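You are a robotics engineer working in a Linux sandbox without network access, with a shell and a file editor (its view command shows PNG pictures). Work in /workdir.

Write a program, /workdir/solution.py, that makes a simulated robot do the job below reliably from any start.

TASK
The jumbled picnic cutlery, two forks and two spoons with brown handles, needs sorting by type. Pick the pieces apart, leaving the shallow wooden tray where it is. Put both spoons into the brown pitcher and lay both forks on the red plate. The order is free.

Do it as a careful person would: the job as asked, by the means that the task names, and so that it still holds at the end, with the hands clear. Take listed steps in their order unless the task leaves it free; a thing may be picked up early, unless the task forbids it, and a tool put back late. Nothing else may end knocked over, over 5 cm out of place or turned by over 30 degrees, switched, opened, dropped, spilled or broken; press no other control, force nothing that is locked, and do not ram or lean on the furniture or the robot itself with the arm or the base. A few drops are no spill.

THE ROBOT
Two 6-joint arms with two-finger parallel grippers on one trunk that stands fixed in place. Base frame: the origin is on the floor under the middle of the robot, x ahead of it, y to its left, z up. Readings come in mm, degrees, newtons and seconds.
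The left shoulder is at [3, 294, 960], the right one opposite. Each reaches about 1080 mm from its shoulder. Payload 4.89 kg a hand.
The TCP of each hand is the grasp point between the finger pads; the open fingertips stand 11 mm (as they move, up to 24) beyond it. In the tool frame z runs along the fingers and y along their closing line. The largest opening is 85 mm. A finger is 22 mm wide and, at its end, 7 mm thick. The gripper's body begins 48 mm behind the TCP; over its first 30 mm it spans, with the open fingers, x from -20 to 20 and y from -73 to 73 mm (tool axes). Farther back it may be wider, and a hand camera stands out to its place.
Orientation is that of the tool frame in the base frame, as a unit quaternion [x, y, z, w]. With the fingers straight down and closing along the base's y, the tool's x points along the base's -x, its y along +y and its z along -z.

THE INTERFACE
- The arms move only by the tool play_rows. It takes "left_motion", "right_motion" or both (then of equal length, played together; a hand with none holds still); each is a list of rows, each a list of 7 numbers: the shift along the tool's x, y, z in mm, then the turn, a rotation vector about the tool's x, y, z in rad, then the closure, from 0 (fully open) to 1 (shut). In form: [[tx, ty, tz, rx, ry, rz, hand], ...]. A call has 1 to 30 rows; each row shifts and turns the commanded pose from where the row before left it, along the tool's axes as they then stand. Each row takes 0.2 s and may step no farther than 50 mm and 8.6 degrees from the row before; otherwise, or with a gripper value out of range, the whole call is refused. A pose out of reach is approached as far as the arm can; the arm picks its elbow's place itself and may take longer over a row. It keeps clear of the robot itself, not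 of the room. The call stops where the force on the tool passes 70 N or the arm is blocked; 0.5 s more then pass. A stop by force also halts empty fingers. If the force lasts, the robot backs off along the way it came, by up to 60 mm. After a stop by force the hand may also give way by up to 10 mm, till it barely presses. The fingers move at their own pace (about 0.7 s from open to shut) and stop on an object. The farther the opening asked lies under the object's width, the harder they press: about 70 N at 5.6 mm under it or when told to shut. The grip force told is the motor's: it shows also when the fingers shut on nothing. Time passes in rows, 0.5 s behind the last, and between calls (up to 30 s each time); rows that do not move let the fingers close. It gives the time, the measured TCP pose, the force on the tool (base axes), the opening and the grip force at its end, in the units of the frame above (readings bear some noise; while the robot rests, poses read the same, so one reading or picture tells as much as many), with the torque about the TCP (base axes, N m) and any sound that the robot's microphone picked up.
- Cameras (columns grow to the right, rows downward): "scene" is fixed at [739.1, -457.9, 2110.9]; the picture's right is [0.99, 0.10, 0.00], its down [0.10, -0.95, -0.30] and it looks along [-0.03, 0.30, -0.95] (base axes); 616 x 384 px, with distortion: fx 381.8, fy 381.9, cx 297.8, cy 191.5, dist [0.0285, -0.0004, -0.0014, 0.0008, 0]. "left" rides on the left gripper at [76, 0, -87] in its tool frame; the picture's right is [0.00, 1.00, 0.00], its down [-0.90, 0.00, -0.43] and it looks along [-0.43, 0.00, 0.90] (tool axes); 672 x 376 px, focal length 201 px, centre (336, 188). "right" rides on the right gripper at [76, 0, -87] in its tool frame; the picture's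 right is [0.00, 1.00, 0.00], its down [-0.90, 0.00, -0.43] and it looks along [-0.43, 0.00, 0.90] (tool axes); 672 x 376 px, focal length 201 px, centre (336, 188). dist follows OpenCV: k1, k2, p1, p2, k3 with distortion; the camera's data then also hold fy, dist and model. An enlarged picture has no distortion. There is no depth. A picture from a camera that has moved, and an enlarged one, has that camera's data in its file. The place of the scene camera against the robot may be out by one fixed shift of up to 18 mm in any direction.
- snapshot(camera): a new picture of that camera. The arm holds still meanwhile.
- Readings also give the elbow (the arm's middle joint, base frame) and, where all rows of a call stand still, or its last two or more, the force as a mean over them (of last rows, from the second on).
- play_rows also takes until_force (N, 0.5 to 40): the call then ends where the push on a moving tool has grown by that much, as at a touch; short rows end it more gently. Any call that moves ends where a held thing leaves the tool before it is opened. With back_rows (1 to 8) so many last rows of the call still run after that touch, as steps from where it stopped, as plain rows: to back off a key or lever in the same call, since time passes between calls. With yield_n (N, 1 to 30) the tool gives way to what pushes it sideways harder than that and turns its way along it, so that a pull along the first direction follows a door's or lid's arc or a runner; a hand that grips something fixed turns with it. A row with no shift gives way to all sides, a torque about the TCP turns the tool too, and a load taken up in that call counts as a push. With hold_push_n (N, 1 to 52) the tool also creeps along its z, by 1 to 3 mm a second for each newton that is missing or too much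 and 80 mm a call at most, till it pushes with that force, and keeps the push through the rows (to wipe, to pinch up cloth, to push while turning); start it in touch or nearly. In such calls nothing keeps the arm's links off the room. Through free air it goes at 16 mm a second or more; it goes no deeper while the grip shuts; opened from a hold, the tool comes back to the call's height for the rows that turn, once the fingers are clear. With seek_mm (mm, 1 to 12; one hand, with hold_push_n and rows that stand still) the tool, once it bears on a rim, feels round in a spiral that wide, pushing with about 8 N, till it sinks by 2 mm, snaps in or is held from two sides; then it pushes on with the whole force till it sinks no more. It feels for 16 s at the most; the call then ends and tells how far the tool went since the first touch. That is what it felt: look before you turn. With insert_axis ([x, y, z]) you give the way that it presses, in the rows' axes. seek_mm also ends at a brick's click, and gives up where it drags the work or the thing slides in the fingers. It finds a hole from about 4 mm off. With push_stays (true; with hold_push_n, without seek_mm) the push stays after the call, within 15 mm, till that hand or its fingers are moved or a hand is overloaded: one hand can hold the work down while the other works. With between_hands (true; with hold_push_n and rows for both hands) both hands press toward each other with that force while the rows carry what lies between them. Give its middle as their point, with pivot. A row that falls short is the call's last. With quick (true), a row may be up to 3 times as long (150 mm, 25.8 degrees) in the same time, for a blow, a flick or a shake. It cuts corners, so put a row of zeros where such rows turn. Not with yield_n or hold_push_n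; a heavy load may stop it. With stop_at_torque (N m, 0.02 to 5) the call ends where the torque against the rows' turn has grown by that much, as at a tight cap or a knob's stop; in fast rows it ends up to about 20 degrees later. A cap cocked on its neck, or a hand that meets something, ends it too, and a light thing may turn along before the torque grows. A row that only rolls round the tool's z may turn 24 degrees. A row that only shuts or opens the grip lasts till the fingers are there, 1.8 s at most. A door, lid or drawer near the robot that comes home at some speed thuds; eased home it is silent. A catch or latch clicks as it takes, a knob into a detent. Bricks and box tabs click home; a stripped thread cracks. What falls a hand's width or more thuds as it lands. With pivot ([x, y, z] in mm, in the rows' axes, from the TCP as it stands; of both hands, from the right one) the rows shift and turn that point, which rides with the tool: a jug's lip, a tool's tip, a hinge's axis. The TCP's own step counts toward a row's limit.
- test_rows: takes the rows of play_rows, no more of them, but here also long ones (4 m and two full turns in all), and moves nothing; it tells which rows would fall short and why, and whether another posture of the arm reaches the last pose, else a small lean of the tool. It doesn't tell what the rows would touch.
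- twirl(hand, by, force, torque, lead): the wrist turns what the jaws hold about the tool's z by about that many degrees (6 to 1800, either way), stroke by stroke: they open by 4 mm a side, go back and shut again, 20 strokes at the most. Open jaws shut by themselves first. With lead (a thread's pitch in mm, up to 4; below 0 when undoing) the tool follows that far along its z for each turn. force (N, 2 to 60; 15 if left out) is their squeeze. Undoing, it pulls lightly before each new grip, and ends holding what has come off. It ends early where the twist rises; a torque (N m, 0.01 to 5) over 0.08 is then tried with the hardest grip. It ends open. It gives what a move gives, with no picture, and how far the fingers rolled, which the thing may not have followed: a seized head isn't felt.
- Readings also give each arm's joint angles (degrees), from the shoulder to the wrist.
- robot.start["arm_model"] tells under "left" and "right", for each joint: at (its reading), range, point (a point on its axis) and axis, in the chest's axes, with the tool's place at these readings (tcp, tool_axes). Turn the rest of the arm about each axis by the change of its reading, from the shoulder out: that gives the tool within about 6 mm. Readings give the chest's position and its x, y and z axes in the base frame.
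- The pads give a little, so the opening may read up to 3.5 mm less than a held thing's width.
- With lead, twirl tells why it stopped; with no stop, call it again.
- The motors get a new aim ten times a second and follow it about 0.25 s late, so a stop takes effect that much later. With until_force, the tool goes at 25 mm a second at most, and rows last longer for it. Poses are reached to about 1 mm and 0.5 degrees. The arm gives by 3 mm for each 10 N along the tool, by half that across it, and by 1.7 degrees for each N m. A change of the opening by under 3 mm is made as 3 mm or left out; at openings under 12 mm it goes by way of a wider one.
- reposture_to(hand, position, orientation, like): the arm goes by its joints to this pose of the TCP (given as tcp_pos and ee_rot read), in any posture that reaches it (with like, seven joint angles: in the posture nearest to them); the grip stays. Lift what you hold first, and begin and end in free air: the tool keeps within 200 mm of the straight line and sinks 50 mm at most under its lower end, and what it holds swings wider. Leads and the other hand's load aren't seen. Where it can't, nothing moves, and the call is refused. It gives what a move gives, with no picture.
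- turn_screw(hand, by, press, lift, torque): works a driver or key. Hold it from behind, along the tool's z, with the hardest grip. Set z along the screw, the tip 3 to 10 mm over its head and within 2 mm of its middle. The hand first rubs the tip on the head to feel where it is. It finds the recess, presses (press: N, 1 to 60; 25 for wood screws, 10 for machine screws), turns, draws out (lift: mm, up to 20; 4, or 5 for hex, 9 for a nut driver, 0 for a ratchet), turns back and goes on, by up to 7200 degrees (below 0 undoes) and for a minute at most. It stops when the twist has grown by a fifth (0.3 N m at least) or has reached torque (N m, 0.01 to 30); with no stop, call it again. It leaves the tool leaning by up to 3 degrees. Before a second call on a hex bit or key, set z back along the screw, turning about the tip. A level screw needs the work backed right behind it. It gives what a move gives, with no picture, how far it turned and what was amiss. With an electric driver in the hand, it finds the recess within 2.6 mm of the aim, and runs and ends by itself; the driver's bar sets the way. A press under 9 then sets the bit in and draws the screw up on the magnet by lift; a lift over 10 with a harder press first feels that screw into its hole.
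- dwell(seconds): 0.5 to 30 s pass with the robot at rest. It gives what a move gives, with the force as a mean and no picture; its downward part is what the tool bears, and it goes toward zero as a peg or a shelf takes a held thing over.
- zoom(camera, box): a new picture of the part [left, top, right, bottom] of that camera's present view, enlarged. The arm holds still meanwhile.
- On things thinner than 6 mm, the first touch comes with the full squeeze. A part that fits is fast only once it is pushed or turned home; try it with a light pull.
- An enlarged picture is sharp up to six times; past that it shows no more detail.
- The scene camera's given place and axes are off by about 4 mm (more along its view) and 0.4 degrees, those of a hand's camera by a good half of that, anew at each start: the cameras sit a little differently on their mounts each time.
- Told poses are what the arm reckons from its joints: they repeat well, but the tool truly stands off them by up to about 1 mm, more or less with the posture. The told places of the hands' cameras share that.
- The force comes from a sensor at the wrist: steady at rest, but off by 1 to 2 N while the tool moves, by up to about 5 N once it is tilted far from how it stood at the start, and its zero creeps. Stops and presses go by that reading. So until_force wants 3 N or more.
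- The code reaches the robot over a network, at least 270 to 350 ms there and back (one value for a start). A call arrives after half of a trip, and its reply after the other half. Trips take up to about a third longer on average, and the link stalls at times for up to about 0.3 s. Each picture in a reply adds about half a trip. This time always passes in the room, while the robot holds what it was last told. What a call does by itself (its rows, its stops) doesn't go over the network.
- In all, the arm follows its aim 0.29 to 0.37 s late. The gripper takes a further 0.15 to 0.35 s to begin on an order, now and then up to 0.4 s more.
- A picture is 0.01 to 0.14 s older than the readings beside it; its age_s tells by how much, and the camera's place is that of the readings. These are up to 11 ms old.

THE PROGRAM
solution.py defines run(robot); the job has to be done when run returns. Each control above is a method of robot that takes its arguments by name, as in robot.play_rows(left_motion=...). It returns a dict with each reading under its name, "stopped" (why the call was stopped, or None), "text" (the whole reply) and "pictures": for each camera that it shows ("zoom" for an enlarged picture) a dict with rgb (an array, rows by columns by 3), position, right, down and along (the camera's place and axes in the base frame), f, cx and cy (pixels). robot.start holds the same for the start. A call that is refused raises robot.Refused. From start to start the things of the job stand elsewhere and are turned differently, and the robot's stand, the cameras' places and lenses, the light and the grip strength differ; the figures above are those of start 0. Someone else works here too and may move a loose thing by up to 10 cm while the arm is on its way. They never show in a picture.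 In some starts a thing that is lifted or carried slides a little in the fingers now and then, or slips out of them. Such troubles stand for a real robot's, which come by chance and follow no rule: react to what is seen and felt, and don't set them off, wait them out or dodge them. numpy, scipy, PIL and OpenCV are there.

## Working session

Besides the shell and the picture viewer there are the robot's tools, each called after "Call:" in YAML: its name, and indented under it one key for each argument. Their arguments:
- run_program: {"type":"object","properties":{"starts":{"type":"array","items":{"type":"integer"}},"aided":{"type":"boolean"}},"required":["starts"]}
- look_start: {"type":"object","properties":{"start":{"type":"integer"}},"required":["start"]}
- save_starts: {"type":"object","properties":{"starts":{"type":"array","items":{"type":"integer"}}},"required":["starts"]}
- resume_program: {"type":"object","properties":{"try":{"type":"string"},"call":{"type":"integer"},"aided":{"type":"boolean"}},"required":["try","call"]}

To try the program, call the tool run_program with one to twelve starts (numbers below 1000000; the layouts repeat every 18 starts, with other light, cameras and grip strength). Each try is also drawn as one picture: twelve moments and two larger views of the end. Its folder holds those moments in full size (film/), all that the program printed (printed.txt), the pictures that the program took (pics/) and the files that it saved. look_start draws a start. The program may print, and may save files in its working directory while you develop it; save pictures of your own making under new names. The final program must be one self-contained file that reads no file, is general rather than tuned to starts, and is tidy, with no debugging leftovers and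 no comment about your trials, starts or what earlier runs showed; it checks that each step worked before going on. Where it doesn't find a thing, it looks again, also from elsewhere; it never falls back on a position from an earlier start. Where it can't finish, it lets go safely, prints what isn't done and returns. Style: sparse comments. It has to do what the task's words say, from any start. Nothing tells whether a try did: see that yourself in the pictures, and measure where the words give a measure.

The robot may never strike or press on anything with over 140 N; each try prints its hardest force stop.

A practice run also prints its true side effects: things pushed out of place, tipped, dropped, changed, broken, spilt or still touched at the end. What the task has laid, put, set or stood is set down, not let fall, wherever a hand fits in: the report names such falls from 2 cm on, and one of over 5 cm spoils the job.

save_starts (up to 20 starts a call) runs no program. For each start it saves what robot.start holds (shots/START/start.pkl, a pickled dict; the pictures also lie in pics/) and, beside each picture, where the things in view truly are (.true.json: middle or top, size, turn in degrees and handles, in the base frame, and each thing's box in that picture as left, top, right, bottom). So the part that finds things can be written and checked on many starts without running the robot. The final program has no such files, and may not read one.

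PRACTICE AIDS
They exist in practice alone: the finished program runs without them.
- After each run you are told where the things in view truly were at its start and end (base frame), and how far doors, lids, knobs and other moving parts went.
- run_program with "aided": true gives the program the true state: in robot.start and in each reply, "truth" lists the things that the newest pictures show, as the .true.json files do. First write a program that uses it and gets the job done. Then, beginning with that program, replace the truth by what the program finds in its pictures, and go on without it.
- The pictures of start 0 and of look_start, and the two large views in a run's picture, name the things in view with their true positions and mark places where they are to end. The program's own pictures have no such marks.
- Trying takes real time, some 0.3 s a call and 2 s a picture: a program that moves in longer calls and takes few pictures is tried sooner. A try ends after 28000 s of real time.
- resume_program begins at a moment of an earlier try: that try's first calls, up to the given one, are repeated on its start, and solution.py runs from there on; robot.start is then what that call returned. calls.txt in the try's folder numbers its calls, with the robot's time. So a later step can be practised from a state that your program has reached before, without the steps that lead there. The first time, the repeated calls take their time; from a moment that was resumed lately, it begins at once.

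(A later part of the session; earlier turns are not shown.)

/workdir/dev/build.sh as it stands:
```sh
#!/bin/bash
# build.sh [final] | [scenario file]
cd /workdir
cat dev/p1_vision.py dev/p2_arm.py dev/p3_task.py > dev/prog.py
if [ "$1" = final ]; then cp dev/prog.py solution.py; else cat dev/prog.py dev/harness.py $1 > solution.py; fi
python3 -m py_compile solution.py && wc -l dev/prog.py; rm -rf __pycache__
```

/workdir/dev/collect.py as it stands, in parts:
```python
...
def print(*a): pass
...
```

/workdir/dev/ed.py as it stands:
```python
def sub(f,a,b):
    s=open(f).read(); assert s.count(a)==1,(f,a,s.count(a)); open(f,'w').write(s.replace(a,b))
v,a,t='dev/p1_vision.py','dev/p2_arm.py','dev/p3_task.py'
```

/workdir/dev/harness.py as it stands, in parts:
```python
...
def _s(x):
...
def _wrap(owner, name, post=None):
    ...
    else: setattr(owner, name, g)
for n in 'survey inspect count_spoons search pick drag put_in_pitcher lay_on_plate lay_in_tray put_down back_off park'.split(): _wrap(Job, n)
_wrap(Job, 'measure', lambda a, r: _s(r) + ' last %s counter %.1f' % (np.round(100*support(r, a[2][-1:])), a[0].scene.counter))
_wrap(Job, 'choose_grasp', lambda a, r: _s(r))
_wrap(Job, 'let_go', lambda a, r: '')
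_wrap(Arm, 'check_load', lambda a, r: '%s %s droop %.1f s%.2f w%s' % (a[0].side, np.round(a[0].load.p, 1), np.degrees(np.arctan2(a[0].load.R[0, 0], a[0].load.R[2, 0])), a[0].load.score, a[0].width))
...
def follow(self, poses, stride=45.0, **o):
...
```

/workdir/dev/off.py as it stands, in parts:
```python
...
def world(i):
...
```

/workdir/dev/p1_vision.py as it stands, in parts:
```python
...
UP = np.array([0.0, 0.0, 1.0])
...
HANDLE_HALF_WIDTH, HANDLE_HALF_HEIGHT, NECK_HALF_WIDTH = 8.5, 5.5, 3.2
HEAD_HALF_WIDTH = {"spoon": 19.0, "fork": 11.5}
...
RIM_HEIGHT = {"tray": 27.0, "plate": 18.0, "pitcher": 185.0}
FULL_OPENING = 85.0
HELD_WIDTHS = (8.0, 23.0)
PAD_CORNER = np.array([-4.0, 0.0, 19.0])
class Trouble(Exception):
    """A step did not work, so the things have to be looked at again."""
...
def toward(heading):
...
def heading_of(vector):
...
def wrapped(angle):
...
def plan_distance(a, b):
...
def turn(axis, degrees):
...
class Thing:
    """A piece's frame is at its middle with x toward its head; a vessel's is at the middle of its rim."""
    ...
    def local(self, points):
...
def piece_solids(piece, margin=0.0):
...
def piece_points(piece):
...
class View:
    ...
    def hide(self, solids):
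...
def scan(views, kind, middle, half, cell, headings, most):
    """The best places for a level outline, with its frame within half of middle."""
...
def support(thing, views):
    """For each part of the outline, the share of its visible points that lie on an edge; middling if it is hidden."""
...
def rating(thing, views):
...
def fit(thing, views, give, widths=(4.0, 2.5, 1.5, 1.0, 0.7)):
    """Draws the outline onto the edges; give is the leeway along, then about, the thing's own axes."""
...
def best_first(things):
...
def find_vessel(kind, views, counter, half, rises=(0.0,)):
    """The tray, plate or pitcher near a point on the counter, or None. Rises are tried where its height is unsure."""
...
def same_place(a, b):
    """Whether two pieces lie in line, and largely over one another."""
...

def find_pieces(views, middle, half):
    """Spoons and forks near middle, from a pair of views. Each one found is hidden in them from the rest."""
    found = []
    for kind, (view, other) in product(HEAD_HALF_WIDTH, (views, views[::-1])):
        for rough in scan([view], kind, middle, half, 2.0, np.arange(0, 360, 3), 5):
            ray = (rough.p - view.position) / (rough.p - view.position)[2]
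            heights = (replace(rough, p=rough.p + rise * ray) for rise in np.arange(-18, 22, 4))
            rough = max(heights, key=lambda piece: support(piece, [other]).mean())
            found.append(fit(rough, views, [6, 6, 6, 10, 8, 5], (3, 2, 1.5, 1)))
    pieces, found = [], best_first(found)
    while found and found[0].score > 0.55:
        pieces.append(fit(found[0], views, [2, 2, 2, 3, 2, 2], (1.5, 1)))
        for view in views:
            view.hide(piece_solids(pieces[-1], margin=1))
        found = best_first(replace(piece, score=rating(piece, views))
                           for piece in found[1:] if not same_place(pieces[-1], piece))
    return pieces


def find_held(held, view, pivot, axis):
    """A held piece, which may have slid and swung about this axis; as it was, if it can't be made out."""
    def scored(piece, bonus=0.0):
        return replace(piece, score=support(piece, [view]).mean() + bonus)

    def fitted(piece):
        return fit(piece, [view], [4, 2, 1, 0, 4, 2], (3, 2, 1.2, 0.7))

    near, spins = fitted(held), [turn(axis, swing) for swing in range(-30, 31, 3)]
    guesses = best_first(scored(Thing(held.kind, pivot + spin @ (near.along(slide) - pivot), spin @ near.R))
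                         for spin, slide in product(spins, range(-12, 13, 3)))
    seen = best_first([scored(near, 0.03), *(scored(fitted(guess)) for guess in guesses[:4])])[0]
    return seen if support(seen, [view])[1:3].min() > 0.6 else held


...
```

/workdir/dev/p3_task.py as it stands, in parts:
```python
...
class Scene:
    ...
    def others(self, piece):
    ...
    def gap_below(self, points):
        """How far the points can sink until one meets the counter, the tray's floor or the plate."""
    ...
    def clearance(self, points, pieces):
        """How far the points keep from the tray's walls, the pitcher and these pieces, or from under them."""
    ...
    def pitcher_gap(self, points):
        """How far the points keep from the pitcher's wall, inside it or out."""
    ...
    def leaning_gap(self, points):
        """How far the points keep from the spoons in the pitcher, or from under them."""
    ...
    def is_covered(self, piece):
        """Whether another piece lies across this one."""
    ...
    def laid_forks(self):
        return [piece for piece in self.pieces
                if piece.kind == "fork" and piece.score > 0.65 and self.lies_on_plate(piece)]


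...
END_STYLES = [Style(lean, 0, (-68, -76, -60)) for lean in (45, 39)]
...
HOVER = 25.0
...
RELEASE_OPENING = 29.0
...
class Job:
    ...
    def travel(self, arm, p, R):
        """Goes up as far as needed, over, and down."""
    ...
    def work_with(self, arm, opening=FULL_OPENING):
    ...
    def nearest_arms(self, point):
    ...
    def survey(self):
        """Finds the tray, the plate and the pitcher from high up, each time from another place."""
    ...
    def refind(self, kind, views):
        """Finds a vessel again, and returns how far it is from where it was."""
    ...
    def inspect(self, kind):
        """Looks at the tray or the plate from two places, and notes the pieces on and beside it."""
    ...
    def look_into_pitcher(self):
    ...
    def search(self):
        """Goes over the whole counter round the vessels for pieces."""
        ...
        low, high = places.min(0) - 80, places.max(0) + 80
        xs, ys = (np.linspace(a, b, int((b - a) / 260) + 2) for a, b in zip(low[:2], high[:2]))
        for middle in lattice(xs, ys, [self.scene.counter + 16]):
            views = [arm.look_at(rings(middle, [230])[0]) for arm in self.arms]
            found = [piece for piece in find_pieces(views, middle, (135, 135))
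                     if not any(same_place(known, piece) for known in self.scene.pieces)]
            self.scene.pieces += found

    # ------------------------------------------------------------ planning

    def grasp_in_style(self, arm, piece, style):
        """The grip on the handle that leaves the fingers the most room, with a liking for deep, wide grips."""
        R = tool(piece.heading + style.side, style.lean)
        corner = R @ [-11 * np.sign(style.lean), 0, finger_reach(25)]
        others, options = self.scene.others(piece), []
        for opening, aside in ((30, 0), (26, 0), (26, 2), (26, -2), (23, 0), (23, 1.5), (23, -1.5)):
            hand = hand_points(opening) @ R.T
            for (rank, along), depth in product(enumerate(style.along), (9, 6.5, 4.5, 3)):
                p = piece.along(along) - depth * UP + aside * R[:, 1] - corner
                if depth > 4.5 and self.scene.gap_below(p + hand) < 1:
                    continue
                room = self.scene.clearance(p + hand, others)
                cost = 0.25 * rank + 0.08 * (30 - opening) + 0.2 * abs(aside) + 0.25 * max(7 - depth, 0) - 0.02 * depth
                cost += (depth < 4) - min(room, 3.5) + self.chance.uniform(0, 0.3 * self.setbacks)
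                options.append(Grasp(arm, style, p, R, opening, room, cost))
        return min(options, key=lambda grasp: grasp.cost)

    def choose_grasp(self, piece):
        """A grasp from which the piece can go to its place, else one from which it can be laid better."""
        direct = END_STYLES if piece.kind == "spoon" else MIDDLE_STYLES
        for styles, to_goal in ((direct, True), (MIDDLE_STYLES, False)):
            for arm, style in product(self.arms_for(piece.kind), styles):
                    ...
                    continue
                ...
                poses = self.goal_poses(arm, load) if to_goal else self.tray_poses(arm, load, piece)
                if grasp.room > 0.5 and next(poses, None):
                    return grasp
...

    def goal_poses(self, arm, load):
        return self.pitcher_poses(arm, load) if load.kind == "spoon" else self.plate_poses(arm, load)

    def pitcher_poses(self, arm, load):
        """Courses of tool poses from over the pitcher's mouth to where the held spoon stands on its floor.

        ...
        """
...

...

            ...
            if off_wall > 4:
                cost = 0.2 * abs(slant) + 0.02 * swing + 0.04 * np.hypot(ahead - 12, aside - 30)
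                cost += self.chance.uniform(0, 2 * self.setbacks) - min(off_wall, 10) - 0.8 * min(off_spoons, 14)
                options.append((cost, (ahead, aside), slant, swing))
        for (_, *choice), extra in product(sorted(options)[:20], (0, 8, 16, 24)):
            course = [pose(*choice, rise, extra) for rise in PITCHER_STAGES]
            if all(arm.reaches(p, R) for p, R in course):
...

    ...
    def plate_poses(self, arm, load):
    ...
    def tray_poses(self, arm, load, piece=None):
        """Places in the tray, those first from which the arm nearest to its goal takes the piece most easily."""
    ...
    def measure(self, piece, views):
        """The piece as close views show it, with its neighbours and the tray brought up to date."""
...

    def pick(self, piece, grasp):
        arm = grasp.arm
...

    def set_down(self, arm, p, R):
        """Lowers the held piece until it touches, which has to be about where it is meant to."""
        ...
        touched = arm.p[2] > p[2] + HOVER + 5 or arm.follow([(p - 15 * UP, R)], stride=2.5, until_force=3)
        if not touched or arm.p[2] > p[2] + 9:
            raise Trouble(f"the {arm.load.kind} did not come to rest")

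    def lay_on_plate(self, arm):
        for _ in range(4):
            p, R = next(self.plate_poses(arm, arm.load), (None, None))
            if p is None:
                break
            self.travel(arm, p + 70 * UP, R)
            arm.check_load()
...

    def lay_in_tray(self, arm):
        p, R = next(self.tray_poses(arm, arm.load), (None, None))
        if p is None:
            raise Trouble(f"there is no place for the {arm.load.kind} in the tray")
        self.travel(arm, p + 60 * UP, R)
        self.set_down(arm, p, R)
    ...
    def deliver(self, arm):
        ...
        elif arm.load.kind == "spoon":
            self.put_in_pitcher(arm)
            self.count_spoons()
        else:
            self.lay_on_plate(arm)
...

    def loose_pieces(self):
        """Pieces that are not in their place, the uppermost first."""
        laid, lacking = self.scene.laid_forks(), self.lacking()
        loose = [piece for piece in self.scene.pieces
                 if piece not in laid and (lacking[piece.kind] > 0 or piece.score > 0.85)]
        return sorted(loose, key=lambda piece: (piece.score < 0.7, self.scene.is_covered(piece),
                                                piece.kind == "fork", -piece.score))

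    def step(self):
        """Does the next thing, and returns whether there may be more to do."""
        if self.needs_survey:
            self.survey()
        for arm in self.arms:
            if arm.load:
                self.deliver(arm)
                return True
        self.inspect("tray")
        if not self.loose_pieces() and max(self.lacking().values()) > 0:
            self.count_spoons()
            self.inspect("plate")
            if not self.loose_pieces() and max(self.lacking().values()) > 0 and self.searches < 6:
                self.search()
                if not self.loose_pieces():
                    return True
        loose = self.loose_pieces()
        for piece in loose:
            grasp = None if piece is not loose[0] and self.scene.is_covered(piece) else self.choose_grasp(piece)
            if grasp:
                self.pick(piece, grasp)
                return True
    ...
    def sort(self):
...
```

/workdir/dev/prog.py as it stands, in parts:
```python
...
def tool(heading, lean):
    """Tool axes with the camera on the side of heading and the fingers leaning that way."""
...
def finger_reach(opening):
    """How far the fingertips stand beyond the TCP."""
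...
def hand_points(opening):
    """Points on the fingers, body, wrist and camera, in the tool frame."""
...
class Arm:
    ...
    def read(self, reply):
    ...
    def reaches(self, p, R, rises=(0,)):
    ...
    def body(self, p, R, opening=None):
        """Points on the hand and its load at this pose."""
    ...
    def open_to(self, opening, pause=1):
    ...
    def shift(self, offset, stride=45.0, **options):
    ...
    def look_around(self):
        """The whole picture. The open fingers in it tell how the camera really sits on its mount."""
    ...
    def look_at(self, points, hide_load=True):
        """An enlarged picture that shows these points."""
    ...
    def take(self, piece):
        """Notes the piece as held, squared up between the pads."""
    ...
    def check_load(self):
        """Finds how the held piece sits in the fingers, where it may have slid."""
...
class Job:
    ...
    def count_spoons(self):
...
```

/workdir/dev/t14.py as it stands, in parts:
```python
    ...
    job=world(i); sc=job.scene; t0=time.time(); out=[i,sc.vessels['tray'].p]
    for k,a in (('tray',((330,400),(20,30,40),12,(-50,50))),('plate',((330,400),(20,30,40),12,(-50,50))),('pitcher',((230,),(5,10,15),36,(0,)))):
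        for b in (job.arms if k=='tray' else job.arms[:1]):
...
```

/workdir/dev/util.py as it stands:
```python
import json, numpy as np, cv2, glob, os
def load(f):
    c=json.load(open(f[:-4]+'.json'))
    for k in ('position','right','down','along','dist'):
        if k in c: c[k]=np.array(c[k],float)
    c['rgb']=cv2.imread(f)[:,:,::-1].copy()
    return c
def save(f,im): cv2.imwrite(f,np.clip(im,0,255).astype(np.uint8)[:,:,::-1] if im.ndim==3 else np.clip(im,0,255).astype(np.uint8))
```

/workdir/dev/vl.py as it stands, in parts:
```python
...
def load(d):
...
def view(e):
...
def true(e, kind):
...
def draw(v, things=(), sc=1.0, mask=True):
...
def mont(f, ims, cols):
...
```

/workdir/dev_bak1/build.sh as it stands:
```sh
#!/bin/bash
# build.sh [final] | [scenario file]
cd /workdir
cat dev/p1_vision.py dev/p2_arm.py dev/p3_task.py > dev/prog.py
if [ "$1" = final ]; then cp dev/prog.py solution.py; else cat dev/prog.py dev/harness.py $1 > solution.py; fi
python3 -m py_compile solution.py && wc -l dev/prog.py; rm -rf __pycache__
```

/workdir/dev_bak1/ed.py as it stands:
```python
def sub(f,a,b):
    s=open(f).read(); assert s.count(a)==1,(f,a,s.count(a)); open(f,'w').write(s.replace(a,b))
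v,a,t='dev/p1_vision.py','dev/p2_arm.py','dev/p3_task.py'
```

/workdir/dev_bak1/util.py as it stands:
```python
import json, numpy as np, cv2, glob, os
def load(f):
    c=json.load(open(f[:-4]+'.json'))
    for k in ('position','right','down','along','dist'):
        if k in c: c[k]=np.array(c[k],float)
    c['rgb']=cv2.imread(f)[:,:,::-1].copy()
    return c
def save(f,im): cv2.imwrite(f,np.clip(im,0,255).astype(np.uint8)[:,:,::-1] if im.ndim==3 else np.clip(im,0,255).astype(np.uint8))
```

```bash
cd /workdir && cat > /tmp/e2.py <<'EOF'
exec(open('dev/ed.py').read())
s=open(t).read()
i,j=s.index('    def pick(self, piece, grasp):'),s.index('    def set_down(self, arm, p, R):')
s=s[:i]+'''    def approach(self, piece, arm, p, R, opening):
        """Brings the hand to just over this pose, and returns the piece as it was seen on the way."""
        self.tried.append(piece)
        self.work_with(arm)
        sides = (p + 100 * UP + aside * R[:, 1] for aside in (50, -50, 0))
        sides = sorted(sides, key=lambda side: -min(self.scene.room(arm.body(side, R, FULL_OPENING)), 40))
        self.travel(arm, next((side for side in sides if arm.reaches(side, R)), sides[-1]), R)
        surroundings = np.vstack(piece_solids(piece, margin=25))
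        views = [arm.look_at(surroundings)]
        if fit(piece, views, [5, 5, 2, 10, 3, 4]).score < 0.5:
            self.scene.pieces.remove(piece)
            raise Trouble(f"the {piece.kind} is not where it was")
        arm.open_to(opening)
        self.travel(arm, p + (HOVER + 5) * UP, R)
        return self.measure(piece, [*views, arm.look_at(surroundings)])

    def has_left(self, piece):
        self.scene.pieces.remove(piece)
        self.tried = [place for place in self.tried if not same_place(piece, place)]
        self.setbacks = 0

    def pick(self, piece, grasp):
        arm = grasp.arm
        piece = self.approach(piece, arm, grasp.p, grasp.R, grasp.opening)
        _, _, p, R, opening, room, _ = self.grasp_in_style(arm, piece, grasp.style)
        if room < -0.5:
            raise Trouble(f"there is no room for the fingers beside the {piece.kind}")
        arm.opening = opening
        arm.follow([(p + (HOVER - 5) * UP, R)] * 3)
        # Close to the ground, touching it gives the depth better than the pictures do.
        ground = p - self.scene.gap_below(arm.body(p, R, opening)) * UP
        if arm.follow([(ground - 4 * UP if p[2] < ground[2] + 5 else p, R)], stride=3, until_force=4):
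            if arm.p[2] > max(p[2] + 3, ground[2] + 5):
                raise Trouble(f"the fingers met something beside the {piece.kind}")
            arm.shift(UP)
        arm.open_to(0)
        if not HELD_WIDTHS[0] < arm.width < HELD_WIDTHS[1]:
            arm.open_to(max(opening, arm.width + 8), pause=3)
            raise Trouble(f"the fingers did not close on the {piece.kind}'s handle")
        self.has_left(piece)
        arm.take(piece)
        arm.shift(70 * UP, stride=15)

    def drag(self, piece):
        """Slides a piece that is hemmed in toward more room, with the shut fingertips on its handle."""
        arm, p, R = self.choose_press(piece)
        seen = self.approach(piece, arm, p, R, 0)
        p = seen.p + turn(UP, seen.heading - piece.heading) @ (p - piece.p)
        arm.follow([(p + (HOVER - 5) * UP, R)] * 3)
        if not arm.follow([(p - 7 * UP, R)], stride=3, until_force=3) or arm.p[2] > p[2] + 6:
            raise Trouble(f"the fingers did not come down on the {piece.kind}")
        arm.shift(self.way_out(seen), stride=3, hold_push_n=4)
        self.has_left(seen)
        arm.shift(60 * UP, stride=15)

    def let_go(self, arm):
        arm.load = None
        arm.open_to(RELEASE_OPENING, pause=3)

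    def lower_into_pitcher(self, arm, course):
        """Whether the spoon came to stand on the floor. The pitcher slides easily, so it is watched on the way."""
        entry, *stages, (p, R) = course
        foot = self.scene.vessels["pitcher"].p - RIM_HEIGHT["pitcher"] * UP
        arm.follow([entry])
        for pose in stages:
            if arm.follow([pose], stride=8, until_force=3):
                return False
            pitcher = find_vessel("pitcher", [arm.look_around()], foot, (125, 125))
            if plan_distance(pitcher.p, foot) > 12 if pitcher else pose is stages[0]:
                return False
        return arm.follow([(p - 15 * UP, R)], stride=2.5, until_force=3) and arm.p[2] < p[2] + 18

    def put_in_pitcher(self, arm):
        (p, R), *_ = self.first_of(self.pitcher_poses(arm, arm.load))
        standby = p - 130 * toward(heading_of(R[:, 2])), R
        self.travel(arm, *standby)
        arm.check_load()
        self.pitcher_known = False
        if self.refind("pitcher", [arm.look_around()]) > 25:
            raise Trouble("the pitcher has been moved")
        course = self.first_of(self.pitcher_poses(arm, arm.load))
        if self.lower_into_pitcher(arm, course):
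            self.let_go(arm)
            self.spoons_inside += 1
        arm.follow([pose for pose in course[::-1] if pose[0][2] > arm.p[2] + 5], stride=12)
        arm.follow([standby])
        if arm.load:
            raise Trouble("the spoon did not reach the pitcher's floor")

'''+s[j:]
open(t,'w').write(s)
sub(t,'arm.p[2] > p[2] + 9:','arm.p[2] > p[2] + 18:')
sub(t,'''    def goal_poses(self, arm, load):''','''    def choose_press(self, piece):
        """An arm, and a pose that sets its shut fingertips on the handle."""
        options = []
        for lean, side, along, aside in product((20, 35, 0, -20), (0, 180), (-40, -20, -70), (0, 5, -5)):
            R = tool(piece.heading + side, lean)
            p = piece.along(along) + HANDLE_HALF_HEIGHT * UP - R @ [-11 * np.sign(lean), aside, finger_reach(0)]
            options.append((self.scene.clearance(p + hand_points(0) @ R.T, self.scene.others(piece)), p, R))
        options.sort(key=lambda option: -min(option[0], 4))
        return self.first_of((arm, p, R) for (_, p, R), arm in product(options, self.nearest_arms(piece.p))
                             if arm.reaches(p, R, rises=(0, 110)))

    def way_out(self, piece):
        """The shift that gives a piece's handle the most room without taking it into a wall."""
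        def merit(shift):
            way = np.vstack([piece_points(piece) + share * shift for share in (0.3, 0.6, 1)])
            room = self.scene.clearance(piece_solids(piece)[0] + shift, self.scene.others(piece))
            return room + 5 * min(self.scene.clearance(way, []), 0)
        return max((length * toward(piece.heading + angle) for length in (14, 28) for angle in range(0, 360, 45)),
                   key=merit)

    def goal_poses(self, arm, load):''')
sub(t,'''        direct = END_STYLES if''','''        tries = self.tries(piece)
        if tries >= 3:
            return None
        direct = END_STYLES if''')
sub(t,'if grasp.room > 0.5 and next(poses, None):','if grasp.room > (2.5 if tries else 0.5) and next(poses, None):')
sub(t,'''    # ------------------------------------------------------------ planning
''','''    # ------------------------------------------------------------ planning

    @staticmethod
    def first_of(poses):
        for found in poses:
            return found
        raise Trouble("no pose of the arm suits the next move")

    def tries(self, piece):
        return sum(same_place(piece, place) for place in self.tried)
''')
sub(t,'''        for _ in range(4):
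            p, R = next(self.plate_poses(arm, arm.load), (None, None))
            if p is None:
                break
''','''        for _ in range(4):
            p, R = self.first_of(self.plate_poses(arm, arm.load))
''')
sub(t,'''            p, R = next(self.plate_poses(arm, arm.load), (None, None))
            if moved < 12 and p is not None and plan''','''            p, R = self.first_of(self.plate_poses(arm, arm.load))
            if moved < 12 and plan''')
sub(t,'''        p, R = next(self.tray_poses(arm, arm.load), (None, None))
        if p is None:
            raise Trouble(f"there is no place for the {arm.load.kind} in the tray")
''','''        p, R = self.first_of(self.tray_poses(arm, arm.load))
''')
sub(t,'''            self.put_in_pitcher(arm)
            self.count_spoons()
''','''            self.put_in_pitcher(arm)
''')
s=open(t).read()
i,j=s.index('    def loose_pieces(self):'),s.index('        loose = self.loose_pieces()\n')
s=s[:i]+'''    def loose_pieces(self):
        """Pieces that are not in their place and are worth another try, the uppermost first."""
        laid, lacking, loose = self.scene.laid_forks(), self.lacking(), []
        for piece in self.scene.pieces:
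            reasons = int(piece.score > CLEARLY_SEEN) + int(lacking[piece.kind] > 0)
            if piece not in laid and self.tries(piece) < (0, 2, 8)[reasons]:
                loose.append(piece)
        return sorted(loose, key=lambda piece: (piece.score < CLEARLY_SEEN, self.scene.is_covered(piece),
                                                piece.kind == "fork", -piece.score))

    def step(self):
        """Does the next thing, and returns whether there may be more to do."""
        if self.needs_survey:
            self.survey()
        if not self.pitcher_known:
            self.look_into_pitcher()
        for arm in self.arms:
            if arm.load:
                self.deliver(arm)
                return True
        self.inspect("tray")
        if not self.loose_pieces() and max(self.lacking().values()) > 0:
            self.look_into_pitcher()
            self.inspect("plate")
            if not self.loose_pieces() and max(self.lacking().values()) > 0 and self.searches < 6:
                self.search()
                if not self.loose_pieces():
                    return True
'''+s[j:]
open(t,'w').write(s)
sub(t,'piece.score > 0.65 and','piece.score > CLEARLY_SEEN and')
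sub(v,'''FULL_OPENING = 85.0
''','''CLEARLY_SEEN = 0.7
FULL_OPENING = 85.0
''')
s=open('dev/harness.py').read().replace('count_spoons','look_into_pitcher lower_into_pitcher')
s=s.replace("_wrap(Job, 'let_go'","_wrap(Job, 'way_out', lambda a, r: _s(r))\n_wrap(Job, 'let_go'")
open('dev/harness.py','w').write(s)
EOF
python3 /tmp/e2.py && dev/build.sh && sed -i "s/((330,400),(20,30,40),12,(-50,50))/((330,400),(20,30,40),12,0,(-50,50))/g; s/((230,),(5,10,15),36,(0,))/((230,),(5,10,15,20),26,32,(0,))/" dev/t14.py && python3 dev/t14.py && python3 dev/t22.py
```

```text
1234 dev/prog.py
0 [ 822. -101.  920.] trl32 trr32 plr32 pil27 | s l L45 s-75 z-9.7 o30 r3.5  | s l L45 s-68 z-7.2 o26 r3.5  | f r L25 s-28 z-4.5 o30 r28.4  | f r L25 s-28 z-4.5 o30 r28.4  0.3s
1 [824.  74. 927.] trl32 trr32 pll32 pil27 | s l L45 s-75 z-9.7 o30 r3.5  | s l L45 s-68 z-7.2 o26 r3.5  | f r L25 s-28 z-4.5 o30 r28.4  | f r L25 s-28 z-4.5 o30 r28.4  0.3s
2 [747. -20. 917.] trl32 trr32 plr32 pil27 | s l L45 s-68 z-7.2 o30 r4.2  | s l L45 s-68 z-7.2 o26 r3.6  | f r L25 s-28 z-4.5 o30 r28.3  | f r L25 s-28 z-4.5 o30 r28.3  0.3s
3 [752.  30. 920.] trl32 trr32 plr32 pil27 | s l L45 s-68 z-7.2 o30 r4.2  | s l L45 s-68 z-7.2 o26 r3.6  | f r L25 s-28 z-4.5 o30 r28.3  | f r L25 s-28 z-4.5 o30 r28.3  0.3s
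4 [763.   2. 912.] trl32 trr32 plr32 pil27 | s l L45 s-68 z-7.2 o30 r4.1  | s l L45 s-68 z-7.2 o23 r4.0  | f r L25 s-28 z-4.5 o30 r28.3  | f r L25 s-28 z-4.5 o30 r28.3  0.3s
5 [786.5 -47.  913. ] trl32 trr32 plr32 pil27 | s l L45 s-68 z-7.2 o30 r4.2  | s l L45 s-68 z-7.2 o26 r3.7  | f r L25 s-28 z-4.5 o30 r28.3  | f r L25 s-28 z-4.5 o30 r28.3  0.2s
6 [757.5 -73.  922. ] trl32 trr32 plr32 pil27 | s l L45 s-68 z-7.2 o30 r4.0  | s l L45 s-68 z-7.2 o26 r3.7  | f r L25 s-28 z-4.5 o30 r28.3  | f r L25 s-28 z-4.5 o30 r28.3  0.2s
7 [825.  16. 919.] trl32 trr32 plr32 pil27 | s l L45 s-68 z-7.2 o30 r4.0  | s l L45 s-68 z-7.2 o26 r3.6  | f r L25 s-28 z-4.5 o30 r28.3  | f r L25 s-28 z-4.5 o30 r28.3  0.2s
8 [808.5   8.  920. ] trl32 trr32 plr32 pil27 | s l L45 s-68 z-7.2 o30 r4.2  | s l L45 s-68 z-7.2 o26 r3.4  | f r L25 s-28 z-4.5 o30 r28.1  | f r L25 s-28 z-4.5 o30 r28.1  0.2s
9 [743.   8. 909.] trl32 trr32 plr32 pil27 | s l L45 s-68 z-7.2 o30 r4.2  | s l L45 s-68 z-7.2 o26 r3.4  | f r L25 s-28 z-4.5 o30 r28.2  | f r L25 s-28 z-4.5 o30 r28.2  0.2s
10 [734.   2. 912.] trl32 trr32 plr32 pil27 | s l L45 s-68 z-7.2 o30 r4.0  | s l L45 s-68 z-7.2 o26 r3.4  | f r L25 s-28 z-4.5 o30 r28.2  | f r L25 s-28 z-4.5 o30 r28.2  0.2s
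11 [751.5  94.5 919. ] trl32 trr32 pll32 pil27 | s l L45 s-75 z-9.7 o30 r4.8  | s l L45 s-68 z-7.2 o26 r3.5  | f r L25 s-28 z-4.5 o30 r28.7  | f r L25 s-28 z-4.5 o30 r28.7  0.2s
12 [793.5   1.  915. ] trl32 trr32 plr32 pil27 | s l L45 s-68 z-7.2 o30 r4.0  | s l L45 s-68 z-7.2 o23 r4.0  | f r L25 s-28 z-4.5 o30 r28.3  | f r L25 s-28 z-4.5 o30 r28.3  0.2s
13 [850.5  30.  927. ] trl32 trr32 plr32 pil27 | s l L45 s-68 z-7.2 o30 r4.0  | s l L45 s-68 z-7.2 o26 r3.6  | f r L25 s-28 z-4.5 o30 r28.3  | f r L25 s-28 z-4.5 o30 r28.3  0.3s
14 [735.5  80.  911. ] trl32 trr32 pll32 pil27 | s l L45 s-68 z-7.2 o30 r4.0  | s l L45 s-68 z-7.2 o26 r3.4  | f r L25 s-28 z-4.5 o30 r28.1  | f r L25 s-28 z-4.5 o30 r28.1  0.2s
15 [807.5  41.  909. ] trl32 trr32 pll32 pil27 | s l L45 s-68 z-7.2 o30 r4.0  | s l L45 s-68 z-7.2 o26 r4.1  | f r L25 s-28 z-4.5 o30 r28.3  | f r L25 s-28 z-4.5 o30 r28.3  0.2s
16 [743.5  66.5 913. ] trl32 trr32 pll32 pil27 | s l L45 s-68 z-7.2 o30 r4.2  | s l L45 s-68 z-7.2 o23 r4.3  | f r L25 s-28 z-4.5 o30 r28.6  | f r L25 s-28 z-4.5 o30 r28.6  0.2s
17 [904.   20.5 917. ] trl32 trr32 plr32 pil31 | s l L45 s-68 z-7.2 o30 r4.0  | s l L45 s-68 z-7.2 o26 r3.9  | f r L25 s-28 z-4.5 o30 r28.6  | f r L25 s-28 z-4.5 o30 r28.6  0.3s
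[37.7  0.  64.8] [[ 0.7 -0.   0.8]
 [ 0.  -1.  -0. ]
 [ 0.8  0.  -0.7]]
0 -72 11:  -    17:  -    23:  -    29: +3/12 35: +3/13 41: -3/12 47: -3/10 53: -3/12 59: -3/12 65: -9/10 71:-15/ 7
0 -62 11:  -    17:  -    23:  -    29: +3/10 35: -3/10 41: -3/ 9 47: -3/11 53: -3/ 9 59:-15/10 65:-15/ 5 71:  -   
0 -52 11:  -    17:  -    23:  -    29: +3/ 9 35: -3/13 41: -3/ 9 47: -9/10 53:-15/ 6 59: -9/ 4 65:  -    71:  -   
0 -42 11:  -    17:  -    23:  -    29:  -    35:  -    41: -9/ 6 47:  -    53: -9/ 4 59:  -    65:  -    71:  -   
2 -72 11: +3/15 17: -3/16 23: -3/16 29: -3/16 35: -3/15 41: -3/12 47: -3/10 53: -3/12 59: -3/12 65: -9/10 71:-15/ 7
2 -62 11: -3/14 17: -3/15 23: -3/13 29: -3/12 35: -3/10 41: -3/ 9 47: -3/11 53: -3/ 9 59:-15/10 65:-15/ 5 71:  -   
2 -52 11: -3/13 17: -3/11 23: -3/10 29: -3/ 9 35: -3/10 41: -3/ 9 47: -9/10 53:-15/ 6 59: -9/ 4 65:  -    71:  -   
2 -42 11: -3/ 9 17: -3/10 23: -3/ 9 29: -3/12 35: -3/12 41: -9/10 47:-15/ 8 53: -9/ 4 59:  -    65:  -    71:  -   
17 -72 11:  -    17:  -    23:  -    29: +3/14 35: +3/13 41: -3/12 47: -3/10 53: -3/12 59: -3/12 65: -9/10 71:-15/ 7
17 -62 11:  -    17:  -    23:  -    29: +3/10 35: -3/10 41: -3/ 9 47: -3/11 53: -3/ 9 59:-15/10 65:-15/ 5 71:  -   
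17 -52 11:  -    17:  -    23:  -    29: +3/ 9 35: +3/11 41: -3/11 47: -9/10 53:-15/ 6 59: -9/ 4 65:  -    71:  -   
17 -42 11:  -    17:  -    23:  -    29:  -    35:  -    41: +3/ 4 47:  -    53: -9/ 4 59:  -    65:  -    71:  -   
18 -72 11:  -    17:  -    23:  -    29:  -    35:  -    41:  -    47:  -    53:  -    59:  -    65:  -    71:  -   
18 -62 11:  -    17:  -    23:  -    29:  -    35:  -    41:  -    47:  -    53:  -    59:  -    65:  -    71:  -   
18 -52 11:  -    17:  -    23:  -    29:  -    35:  -    41:  -    47:  -    53:  -    59:  -    65:  -    71:  -   
18 -42 11:  -    17:  -    23:  -    29:  -    35:  -    41:  -    47:  -    53:  -    59:  -    65:  -    71:  -   
```

```bash
cd /workdir && cat > /tmp/e3.py <<'EOF'
exec(open('dev/ed.py').read())
sub(t,'''        for (_, *choice), extra in product(sorted(options)[:20], (0, 8, 16, 24)):
''','''        options.sort()
        for (_, *choice), extra in product(options[:10] + options[10::4], (0, 8, 16, 24)):
''')
EOF
python3 /tmp/e3.py && dev/build.sh && time python3 dev/t22.py | tail -8
cat > dev/t34.py <<'EOF'
exec(open('dev/off.py').read())
def held(droop,along):
    R=turn([0,1,0],-(90-droop))@turn([1,0,0],180)
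    return Thing('spoon',np.array([-3,0,18.])-along*R[:,0],R)
rng=np.random.default_rng(1)
for i in (2,15,17):
    job=world(i); arm=job.arms[0]; P=job.scene.vessels['pitcher']; res=[]
    for k in range(25):
        load=held(rng.uniform(36,52),rng.uniform(-70,-56))
        tip=rng.uniform(0,50)*toward(rng.uniform(0,360)); top=68*toward(rng.uniform(0,360)); a=(tip-top)/190; a[2]=-np.sqrt(1-a@a)
        s=np.cross(UP,a); s/=np.linalg.norm(s)
        job.scene.leaning=[Thing('spoon',tip-177*UP-95*a,np.column_stack([a,s,np.cross(a,s)]))] if k else []
        t0=time.time(); c=next(job.pitcher_poses(arm,load),None); p,R=c[-1]
        pts=np.vstack([hand_points(29),piece_points(load)])
        if k==0: print(P.local(p+R@load.along(95)), time.time()-t0)
        res.append('%.0f/%.0f'%(job.scene.pitcher_gap(p+pts@R.T),min(99,job.scene.leaning_gap(p+pts@R.T))))
    print(i,*res)
EOF
python3 dev/t34.py
```

```text
1235 dev/prog.py
17 -72 11:+21/ 9 17:+15/15 23: +9/13 29: +3/14 35: +3/13 41: -3/12 47: -3/10 53: -3/12 59: -3/12 65: -9/10 71:-15/ 7
17 -62 11:  -    17:+15/ 7 23: +9/ 8 29: +3/10 35: -3/10 41: -3/ 9 47: -3/11 53: -3/ 9 59:-15/10 65:-15/ 5 71:  -   
17 -52 11:  -    17:  -    23:+15/ 4 29: +9/ 9 35: +3/11 41: -3/11 47: -9/10 53:-15/ 6 59: -9/ 4 65:  -    71:  -   
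17 -42 11:  -    17:  -    23:  -    29:  -    35:  -    41:  -    47:  -    53: -9/ 4 59:  -    65:  -    71:  -   
18 -72 11:  -    17:  -    23:  -    29:  -    35:  -    41:  -    47:  -    53:  -    59:  -    65:  -    71:  -   
18 -62 11:  -    17:  -    23:  -    29:  -    35:  -    41:  -    47:  -    53:  -    59:  -    65:  -    71:  -   
18 -52 11:  -    17:  -    23:  -    29:  -    35:  -    41:  -    47:  -    53:  -    59:  -    65:  -    71:  -   
18 -42 11:  -    17:  -    23:  -    29:  -    35:  -    41:  -    47:  -    53:  -    59:  -    65:  -    71:  -   
[   2.4   -0.3 -177. ] 0.03581595420837402
2 12/99 13/-7 9/10 14/17 14/22 9/12 10/16 7/6 6/1 14/13 17/1 5/13 12/18 11/17 12/23 12/18 10/4 8/14 11/12 10/27 11/28 10/6 12/7 11/23 8/17
[   3.9   23.8 -177. ] 0.039406776428222656
15 11/99 10/21 10/16 10/9 7/22 17/9 11/-4 10/15 9/21 9/17 14/9 19/12 10/7 7/6 11/21 12/26 8/6 8/19 12/19 10/3 11/7 22/22 11/33 14/14 16/15
[   3.4   23.9 -177. ] 0.04268312454223633
17 10/99 13/9 12/6 15/24 10/6 14/-3 11/-3 10/14 14/12 11/26 20/19 11/7 8/17 10/25 7/13 11/0 12/11 4/8 9/8 10/4 8/19 13/-2 10/15 12/22 9/16
real	1m2.562s
user	1m2.615s
sys	0m0.032s
```

```bash
cd /workdir && cat > /tmp/e3.py <<'EOF'
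exec(open('dev/ed.py').read())
sub(t,'0.04 * np.hypot(ahead - 12, aside - 30)','0.12 * np.hypot(ahead - 12, abs(aside) - 33)')
sub(t,'min(off_wall, 10)','min(off_wall, 8)')
EOF
python3 /tmp/e3.py && dev/build.sh && python3 dev/t34.py
cat > dev/t35.py <<'EOF'
exec(open('dev/vl.py').read())
# find_pieces on logged inspect pairs
for d in tries(*sys.argv[1:]):
    L=load(d); i=0
    while i<len(L)-1:
        if L[i]['tag']=='inspect' and L[i+1]['tag']=='inspect':
            e=L[i+1]; vs=[view(L[i]),view(e)]
            z=[t['foot_top_z'][0] for x in L for t in x['truth'] or [] if 'plate' in t['name']][0]
            v=vs[0]; c=[]
            for v in vs:
                ray=np.r_[(v.size/2-v.centre)/v.focal,1]@v.axes; c.append(v.position+ray*(z+20-v.position[2])/ray[2])
            m=np.mean(c,0); T=[t for k in('spoon','fork') for t in true(e,k) if plan_distance(t.p,m)<170 and t.p[2]<z+45]
            F=find_pieces(vs,m,(150,150)); out=[]
            for f in F:
                t=min(T or [None],key=lambda t:np.linalg.norm(t.p-f.p)+30*(t.kind!=f.kind) if t else 0)
                ok=t and t.kind==f.kind and np.linalg.norm(t.p-f.p)<6.5 and abs(wrapped(t.heading-f.heading))<4
                if ok: T.remove(t)
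                out.append('%s%.2f'%(f.kind[0] if ok else 'GHOST-'+f.kind[0],f.score))
            print(d,i,*out,*['MISS-'+t.kind for t in T]); i+=2
        else: i+=1
EOF
python3 dev/t35.py '010*' '008*'
```

```text
1235 dev/prog.py
[  24.7  -15.2 -177. ] 0.03324484825134277
2 9/99 7/-3 7/10 11/7 9/24 9/12 10/16 7/6 6/1 8/10 6/3 5/13 12/18 11/17 9/18 8/28 9/7 8/8 11/12 10/18 8/21 10/6 4/11 11/27 8/17
[   0.9  -24.1 -177. ] 0.03950023651123047
15 11/99 9/35 10/16 10/9 7/22 8/8 9/-2 10/15 9/23 9/19 4/17 9/11 7/12 7/6 11/21 9/17 7/7 8/19 9/17 8/4 9/7 11/22 10/15 14/14 10/14
[   1.4  -24.1 -177. ] 0.04038548469543457
17 10/99 13/9 12/6 12/15 10/6 4/14 11/-3 10/14 14/12 8/26 8/18 11/7 6/19 10/25 7/13 11/0 7/26 4/8 8/15 7/1 8/19 8/-4 7/25 12/22 8/17
010_start11 2 s0.91 f0.73 s0.77 MISS-fork
010_start11 11 f0.86 f0.72 s0.62
010_start11 19 f0.92
010_start11 21 s0.78 f0.86
010_start11 30 f0.82
010_start11 38 f0.93 f0.92
010_start11 40
010_start13 2 s0.91 f0.93 s0.88 f0.88
010_start13 10 s0.88 f0.90 f0.85
010_start13 19 f0.88 f0.87
010_start13 27 f0.97
010_start13 29 f0.92
010_start13 37 f0.95 f0.94
010_start13 39
010_start14 2 s0.90 s0.78 f0.79 MISS-fork
010_start14 11 f0.82 s0.81 f0.83
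010_start14 20 f0.82 f0.78
010_start14 24 f0.91 f0.91
010_start14 32 f0.96
010_start14 34 f0.87
010_start14 42 f0.95 f0.96
010_start14 44
010_start16 2 s0.92 f0.72 s0.85 MISS-fork
010_start16 11 f0.81 s0.74 f0.89
010_start16 19 f0.94
010_start16 21 s0.84 MISS-fork
010_start16 30 f0.83
010_start16 38 f0.93 f0.92
010_start16 40
010_start17 2 s0.91 s0.85 f0.88 GHOST-s0.60 MISS-fork
010_start17 11 f0.89 s0.83 MISS-fork
010_start17 19 f0.92
010_start17 21 s0.85 GHOST-s0.66 MISS-fork
010_start17 30 f0.90
010_start17 38 f0.92 f0.90
010_start17 40
010_start4 2 s0.91 s0.80 f0.94 MISS-fork
010_start4 11 f0.90 s0.78 f0.93
010_start4 19 f0.97
010_start4 21 s0.82 f0.95
010_start4 30 f0.87
010_start4 38 f0.97 f0.94
010_start4 40 GHOST-s0.55
008_start2 2 s0.94 s0.80 f0.92 MISS-fork
008_start2 11 f0.77 s0.75 f0.92
008_start2 20 f0.85 f0.82
008_start2 28 f0.91
008_start2 30 f0.83
008_start2 38 f0.95 f0.94
008_start2 40
```

```bash
cd /workdir && cat > dev/t36.py <<'EOF'
exec(open('dev/vl.py').read())
ims=[]
for d,i in (('010_start11',2),('010_start14',2),('010_start16',21),('010_start17',21),('010_start17',11),('010_start4',2)):
    L=load(d); e=L[i+1]; vs=[view(L[i]),view(e)]
    z=[t['foot_top_z'][0] for x in L for t in x['truth'] or [] if 'plate' in t['name']][0]
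    c=[]
    for v in vs:
        ray=np.r_[(v.size/2-v.centre)/v.focal,1]@v.axes; c.append(v.position+ray*(z+20-v.position[2])/ray[2])
    m=np.mean(c,0); T=[t for t in true(e,'fork') if plan_distance(t.p,m)<170 and t.p[2]<z+45]
    T=[fit(t,vs,[3,3,3,3,2,2],(1.5,1)) for t in T]; before=[support(t,vs) for t in T]
    R=[[('%.2f%s'%(r.score,'*' if any(np.linalg.norm((r.p-t.p)[:2])<10 and abs(wrapped(r.heading-t.heading))<5 for t in T) else '')) for r in scan([v],'fork',m,(150,150),2.0,np.arange(0,360,3),12)] for v in vs]
    F=find_pieces(vs,m,(150,150))
    print(d,i,[(f.kind,round(f.score,2)) for f in F]); print(R)
    for t,b in zip(T,before): print('   ',b,support(t,vs))
    ims.append(draw(vs[0],F,0.8))
mont('tmp.png',ims,3)
EOF
python3 dev/t36.py
```

```text
010_start11 2 [('spoon', 0.91), ('fork', 0.73), ('spoon', 0.77)]
[['0.43', '0.42', '0.41', '0.39', '0.38', '0.38', '0.37', '0.37', '0.36', '0.36', '0.36', '0.35'], ['0.49*', '0.45', '0.40', '0.39', '0.39', '0.38', '0.35', '0.34', '0.34', '0.34', '0.34', '0.33']]
    [0.77 0.8  0.88 0.68] [0.42 0.42 0.42 0.42]
    [0.81 0.68 0.78 0.56] [0.87 0.95 0.82 0.7 ]
010_start14 2 [('spoon', 0.9), ('spoon', 0.78), ('fork', 0.79)]
[['0.46', '0.43', '0.41', '0.38', '0.38', '0.37', '0.36', '0.35', '0.35', '0.35', '0.34', '0.34*'], ['0.48*', '0.45', '0.39', '0.39', '0.36', '0.36', '0.35', '0.35', '0.35', '0.34', '0.34', '0.33']]
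    [0.69 0.84 0.87 0.52] [0.42 0.42 0.42 0.42]
    [0.68 0.79 0.83 0.52] [0.74 0.95 0.94 0.71]
010_start16 21 [('spoon', 0.84)]
[['0.48', '0.42', '0.41', '0.41', '0.39', '0.37', '0.37', '0.37', '0.36', '0.36', '0.36', '0.36'], ['0.45', '0.44', '0.44', '0.40', '0.38', '0.37', '0.37', '0.36', '0.36', '0.36', '0.35', '0.35']]
    [0.74 0.76 0.88 0.67] [0.85 0.99 0.94 0.94]
010_start17 21 [('spoon', 0.85), ('spoon', 0.66)]
[['0.48', '0.44', '0.41', '0.40', '0.39', '0.38', '0.38', '0.37', '0.37', '0.36', '0.36', '0.36'], ['0.45', '0.43', '0.42', '0.41', '0.37', '0.36', '0.36', '0.36', '0.36', '0.36', '0.36', '0.35']]
    [0.71 0.77 0.79 0.71] [0.44 0.94 0.44 0.42]
010_start17 11 [('fork', 0.89), ('spoon', 0.83)]
[['0.58*', '0.42', '0.42', '0.42', '0.41', '0.41', '0.40', '0.39', '0.38', '0.36', '0.36', '0.36'], ['0.56*', '0.44', '0.42', '0.42', '0.41', '0.40', '0.37', '0.36', '0.36', '0.36', '0.36', '0.35']]
    [0.75 0.76 0.8  0.72] [0.82 0.96 0.84 0.96]
    [0.92 0.95 0.89 0.88] [0.42 0.42 0.42 0.42]
010_start4 2 [('spoon', 0.91), ('spoon', 0.8), ('fork', 0.94)]
[['0.48', '0.43', '0.42', '0.41', '0.40', '0.39', '0.38', '0.37', '0.37', '0.37', '0.36', '0.36'], ['0.46', '0.46*', '0.42', '0.40', '0.39', '0.38', '0.37', '0.36', '0.36', '0.36', '0.36', '0.35']]
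    [0.83 0.84 0.9  0.7 ] [0.42 0.42 0.42 0.42]
    [0.84 0.72 0.83 0.51] [0.91 0.96 0.9  0.65]
```

```bash
cd /workdir && cat > /tmp/e3.py <<'EOF'
exec(open('dev/ed.py').read())
s=open(v).read()
i,j=s.index('def find_pieces('),s.index('def find_held(')
s=s[:i]+'''def guess_pieces(views, middle, half):
    for kind, (view, other) in product(HEAD_HALF_WIDTH, (views, views[::-1])):
        for rough in scan([view], kind, middle, half, 2.0, np.arange(0, 360, 3), 5):
            ray = (rough.p - view.position) / (rough.p - view.position)[2]
            heights = (replace(rough, p=rough.p + rise * ray) for rise in np.arange(-18, 22, 4))
            rough = max(heights, key=lambda piece: support(piece, [other]).mean())
            yield fit(rough, views, [6, 6, 6, 10, 8, 5], (3, 2, 1.5, 1))


def find_pieces(views, middle, half):
    """Spoons and forks near middle, from a pair of views. Each one found is hidden in them from the rest."""
    pieces, guesses = [], []
    for least in (0.8, CLEARLY_SEEN, 0.56):
        guesses += guess_pieces(views, middle, half)
        while True:
            guesses = best_first(replace(guess, score=rating(guess, views)) for guess in guesses
                                 if not any(same_place(piece, guess) for piece in pieces))
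            if not guesses or guesses[0].score < least:
                break
            pieces.append(fit(guesses[0], views, [2, 2, 2, 3, 2, 2], (1.5, 1)))
            for view in views:
                view.hide(piece_solids(pieces[-1], margin=1))
    return pieces


'''+s[j:]
open(v,'w').write(s)
EOF
python3 /tmp/e3.py && dev/build.sh && time python3 dev/t35.py '010*' '008*' | awk '{printf "%s ; ", substr($0,10)} END{print ""}'
```

```text
1241 dev/prog.py
11 2 s0.91 f0.73 s0.77 MISS-fork ; 11 11 f0.86 f0.72 s0.62 ; 11 19 f0.92 ; 11 21 s0.78 f0.86 ; 11 30 f0.82 ; 11 38 f0.93 f0.92 ; 11 40 ; 13 2 s0.91 f0.93 s0.88 f0.88 ; 13 10 s0.88 f0.90 f0.85 ; 13 19 f0.88 f0.87 ; 13 27 f0.97 ; 13 29 f0.92 ; 13 37 f0.95 f0.94 ; 13 39 ; 14 2 s0.90 s0.78 f0.81 MISS-fork ; 14 11 f0.82 s0.81 f0.83 ; 14 20 f0.82 f0.78 ; 14 24 f0.91 f0.91 ; 14 32 f0.96 ; 14 34 f0.87 ; 14 42 f0.95 f0.96 ; 14 44 ; 16 2 s0.92 f0.72 s0.85 MISS-fork ; 16 11 f0.81 s0.74 f0.89 ; 16 19 f0.94 ; 16 21 s0.84 MISS-fork ; 16 30 f0.83 ; 16 38 f0.93 f0.92 ; 16 40 ; 17 2 s0.91 s0.85 f0.88 GHOST-s0.60 MISS-fork ; 17 11 f0.89 s0.83 MISS-fork ; 17 19 f0.92 ; 17 21 s0.85 GHOST-s0.66 MISS-fork ; 17 30 f0.90 ; 17 38 f0.92 f0.90 ; 17 40 ; 4 2 s0.91 s0.80 f0.94 MISS-fork ; 4 11 f0.90 s0.78 f0.93 ; 4 19 f0.97 ; 4 21 s0.82 f0.95 ; 4 30 f0.87 ; 4 38 f0.97 f0.94 ; 4 40 ; 2 2 s0.94 s0.80 f0.92 MISS-fork ; 2 11 f0.77 s0.75 f0.92 ; 2 20 f0.85 f0.82 GHOST-s0.59 ; 2 28 f0.91 ; 2 30 f0.83 ; 2 38 f0.95 f0.94 ; 2 40 ; 
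real	1m58.906s
user	1m58.857s
sys	0m0.172s
```

```bash
cd /workdir && cat > dev/t36.py <<'EOF'
exec(open('dev/vl.py').read())
ims=[]
for d,i in (('010_start11',2),('010_start16',21),('010_start17',21),('010_start4',2)):
    L=load(d); e=L[i+1]; vs=[view(L[i]),view(e)]
    z=[t['foot_top_z'][0] for x in L for t in x['truth'] or [] if 'plate' in t['name']][0]
    c=[]
    for v in vs:
        ray=np.r_[(v.size/2-v.centre)/v.focal,1]@v.axes; c.append(v.position+ray*(z+20-v.position[2])/ray[2])
    m=np.mean(c,0); T=[t for t in true(e,'fork') if plan_distance(t.p,m)<170 and t.p[2]<z+45]
    T=[fit(t,vs,[3,3,3,3,2,2],(1.5,1)) for t in T]; before=[support(t,vs) for t in T]
    F=find_pieces(vs,m,(150,150))
    S=[scan([v],'fork',m,(150,150),2.0,np.arange(0,360,3),10) for v in vs]
    R=[[('%.2f%s'%(r.score,'*' if any(np.linalg.norm((r.p-t.p)[:2])<10 and abs(wrapped(r.heading-t.heading))<5 for t in T) else '')) for r in s] for s in S]
    print(d,i,[(f.kind,round(f.score,2)) for f in F]); print(R)
    ims.append(draw(vs[0],S[0][:5],0.8))
mont('tmp.png',ims,2)
EOF
python3 dev/t36.py
```

```text
010_start11 2 [('spoon', 0.91), ('fork', 0.73), ('spoon', 0.77)]
[['0.43', '0.41', '0.38', '0.37', '0.37', '0.36', '0.36', '0.35', '0.35', '0.35'], ['0.40', '0.40', '0.37', '0.34', '0.34', '0.33', '0.33', '0.32', '0.32', '0.32']]
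010_start16 21 [('spoon', 0.84)]
[['0.42', '0.41', '0.41', '0.39', '0.37', '0.37', '0.36', '0.36', '0.36', '0.36'], ['0.44', '0.44', '0.40', '0.38', '0.37', '0.37', '0.37*', '0.36', '0.35', '0.35']]
010_start17 21 [('spoon', 0.85), ('spoon', 0.66)]
[['0.44', '0.41', '0.40', '0.39', '0.38', '0.37', '0.37', '0.36', '0.36', '0.36'], ['0.43', '0.42', '0.41', '0.37', '0.36', '0.36', '0.36', '0.36', '0.36', '0.36']]
010_start4 2 [('spoon', 0.91), ('spoon', 0.8), ('fork', 0.94)]
[['0.42', '0.41', '0.39', '0.38', '0.37', '0.37', '0.36', '0.36', '0.36', '0.35'], ['0.42', '0.38', '0.38', '0.36', '0.36', '0.35', '0.34', '0.34', '0.34', '0.34']]
```

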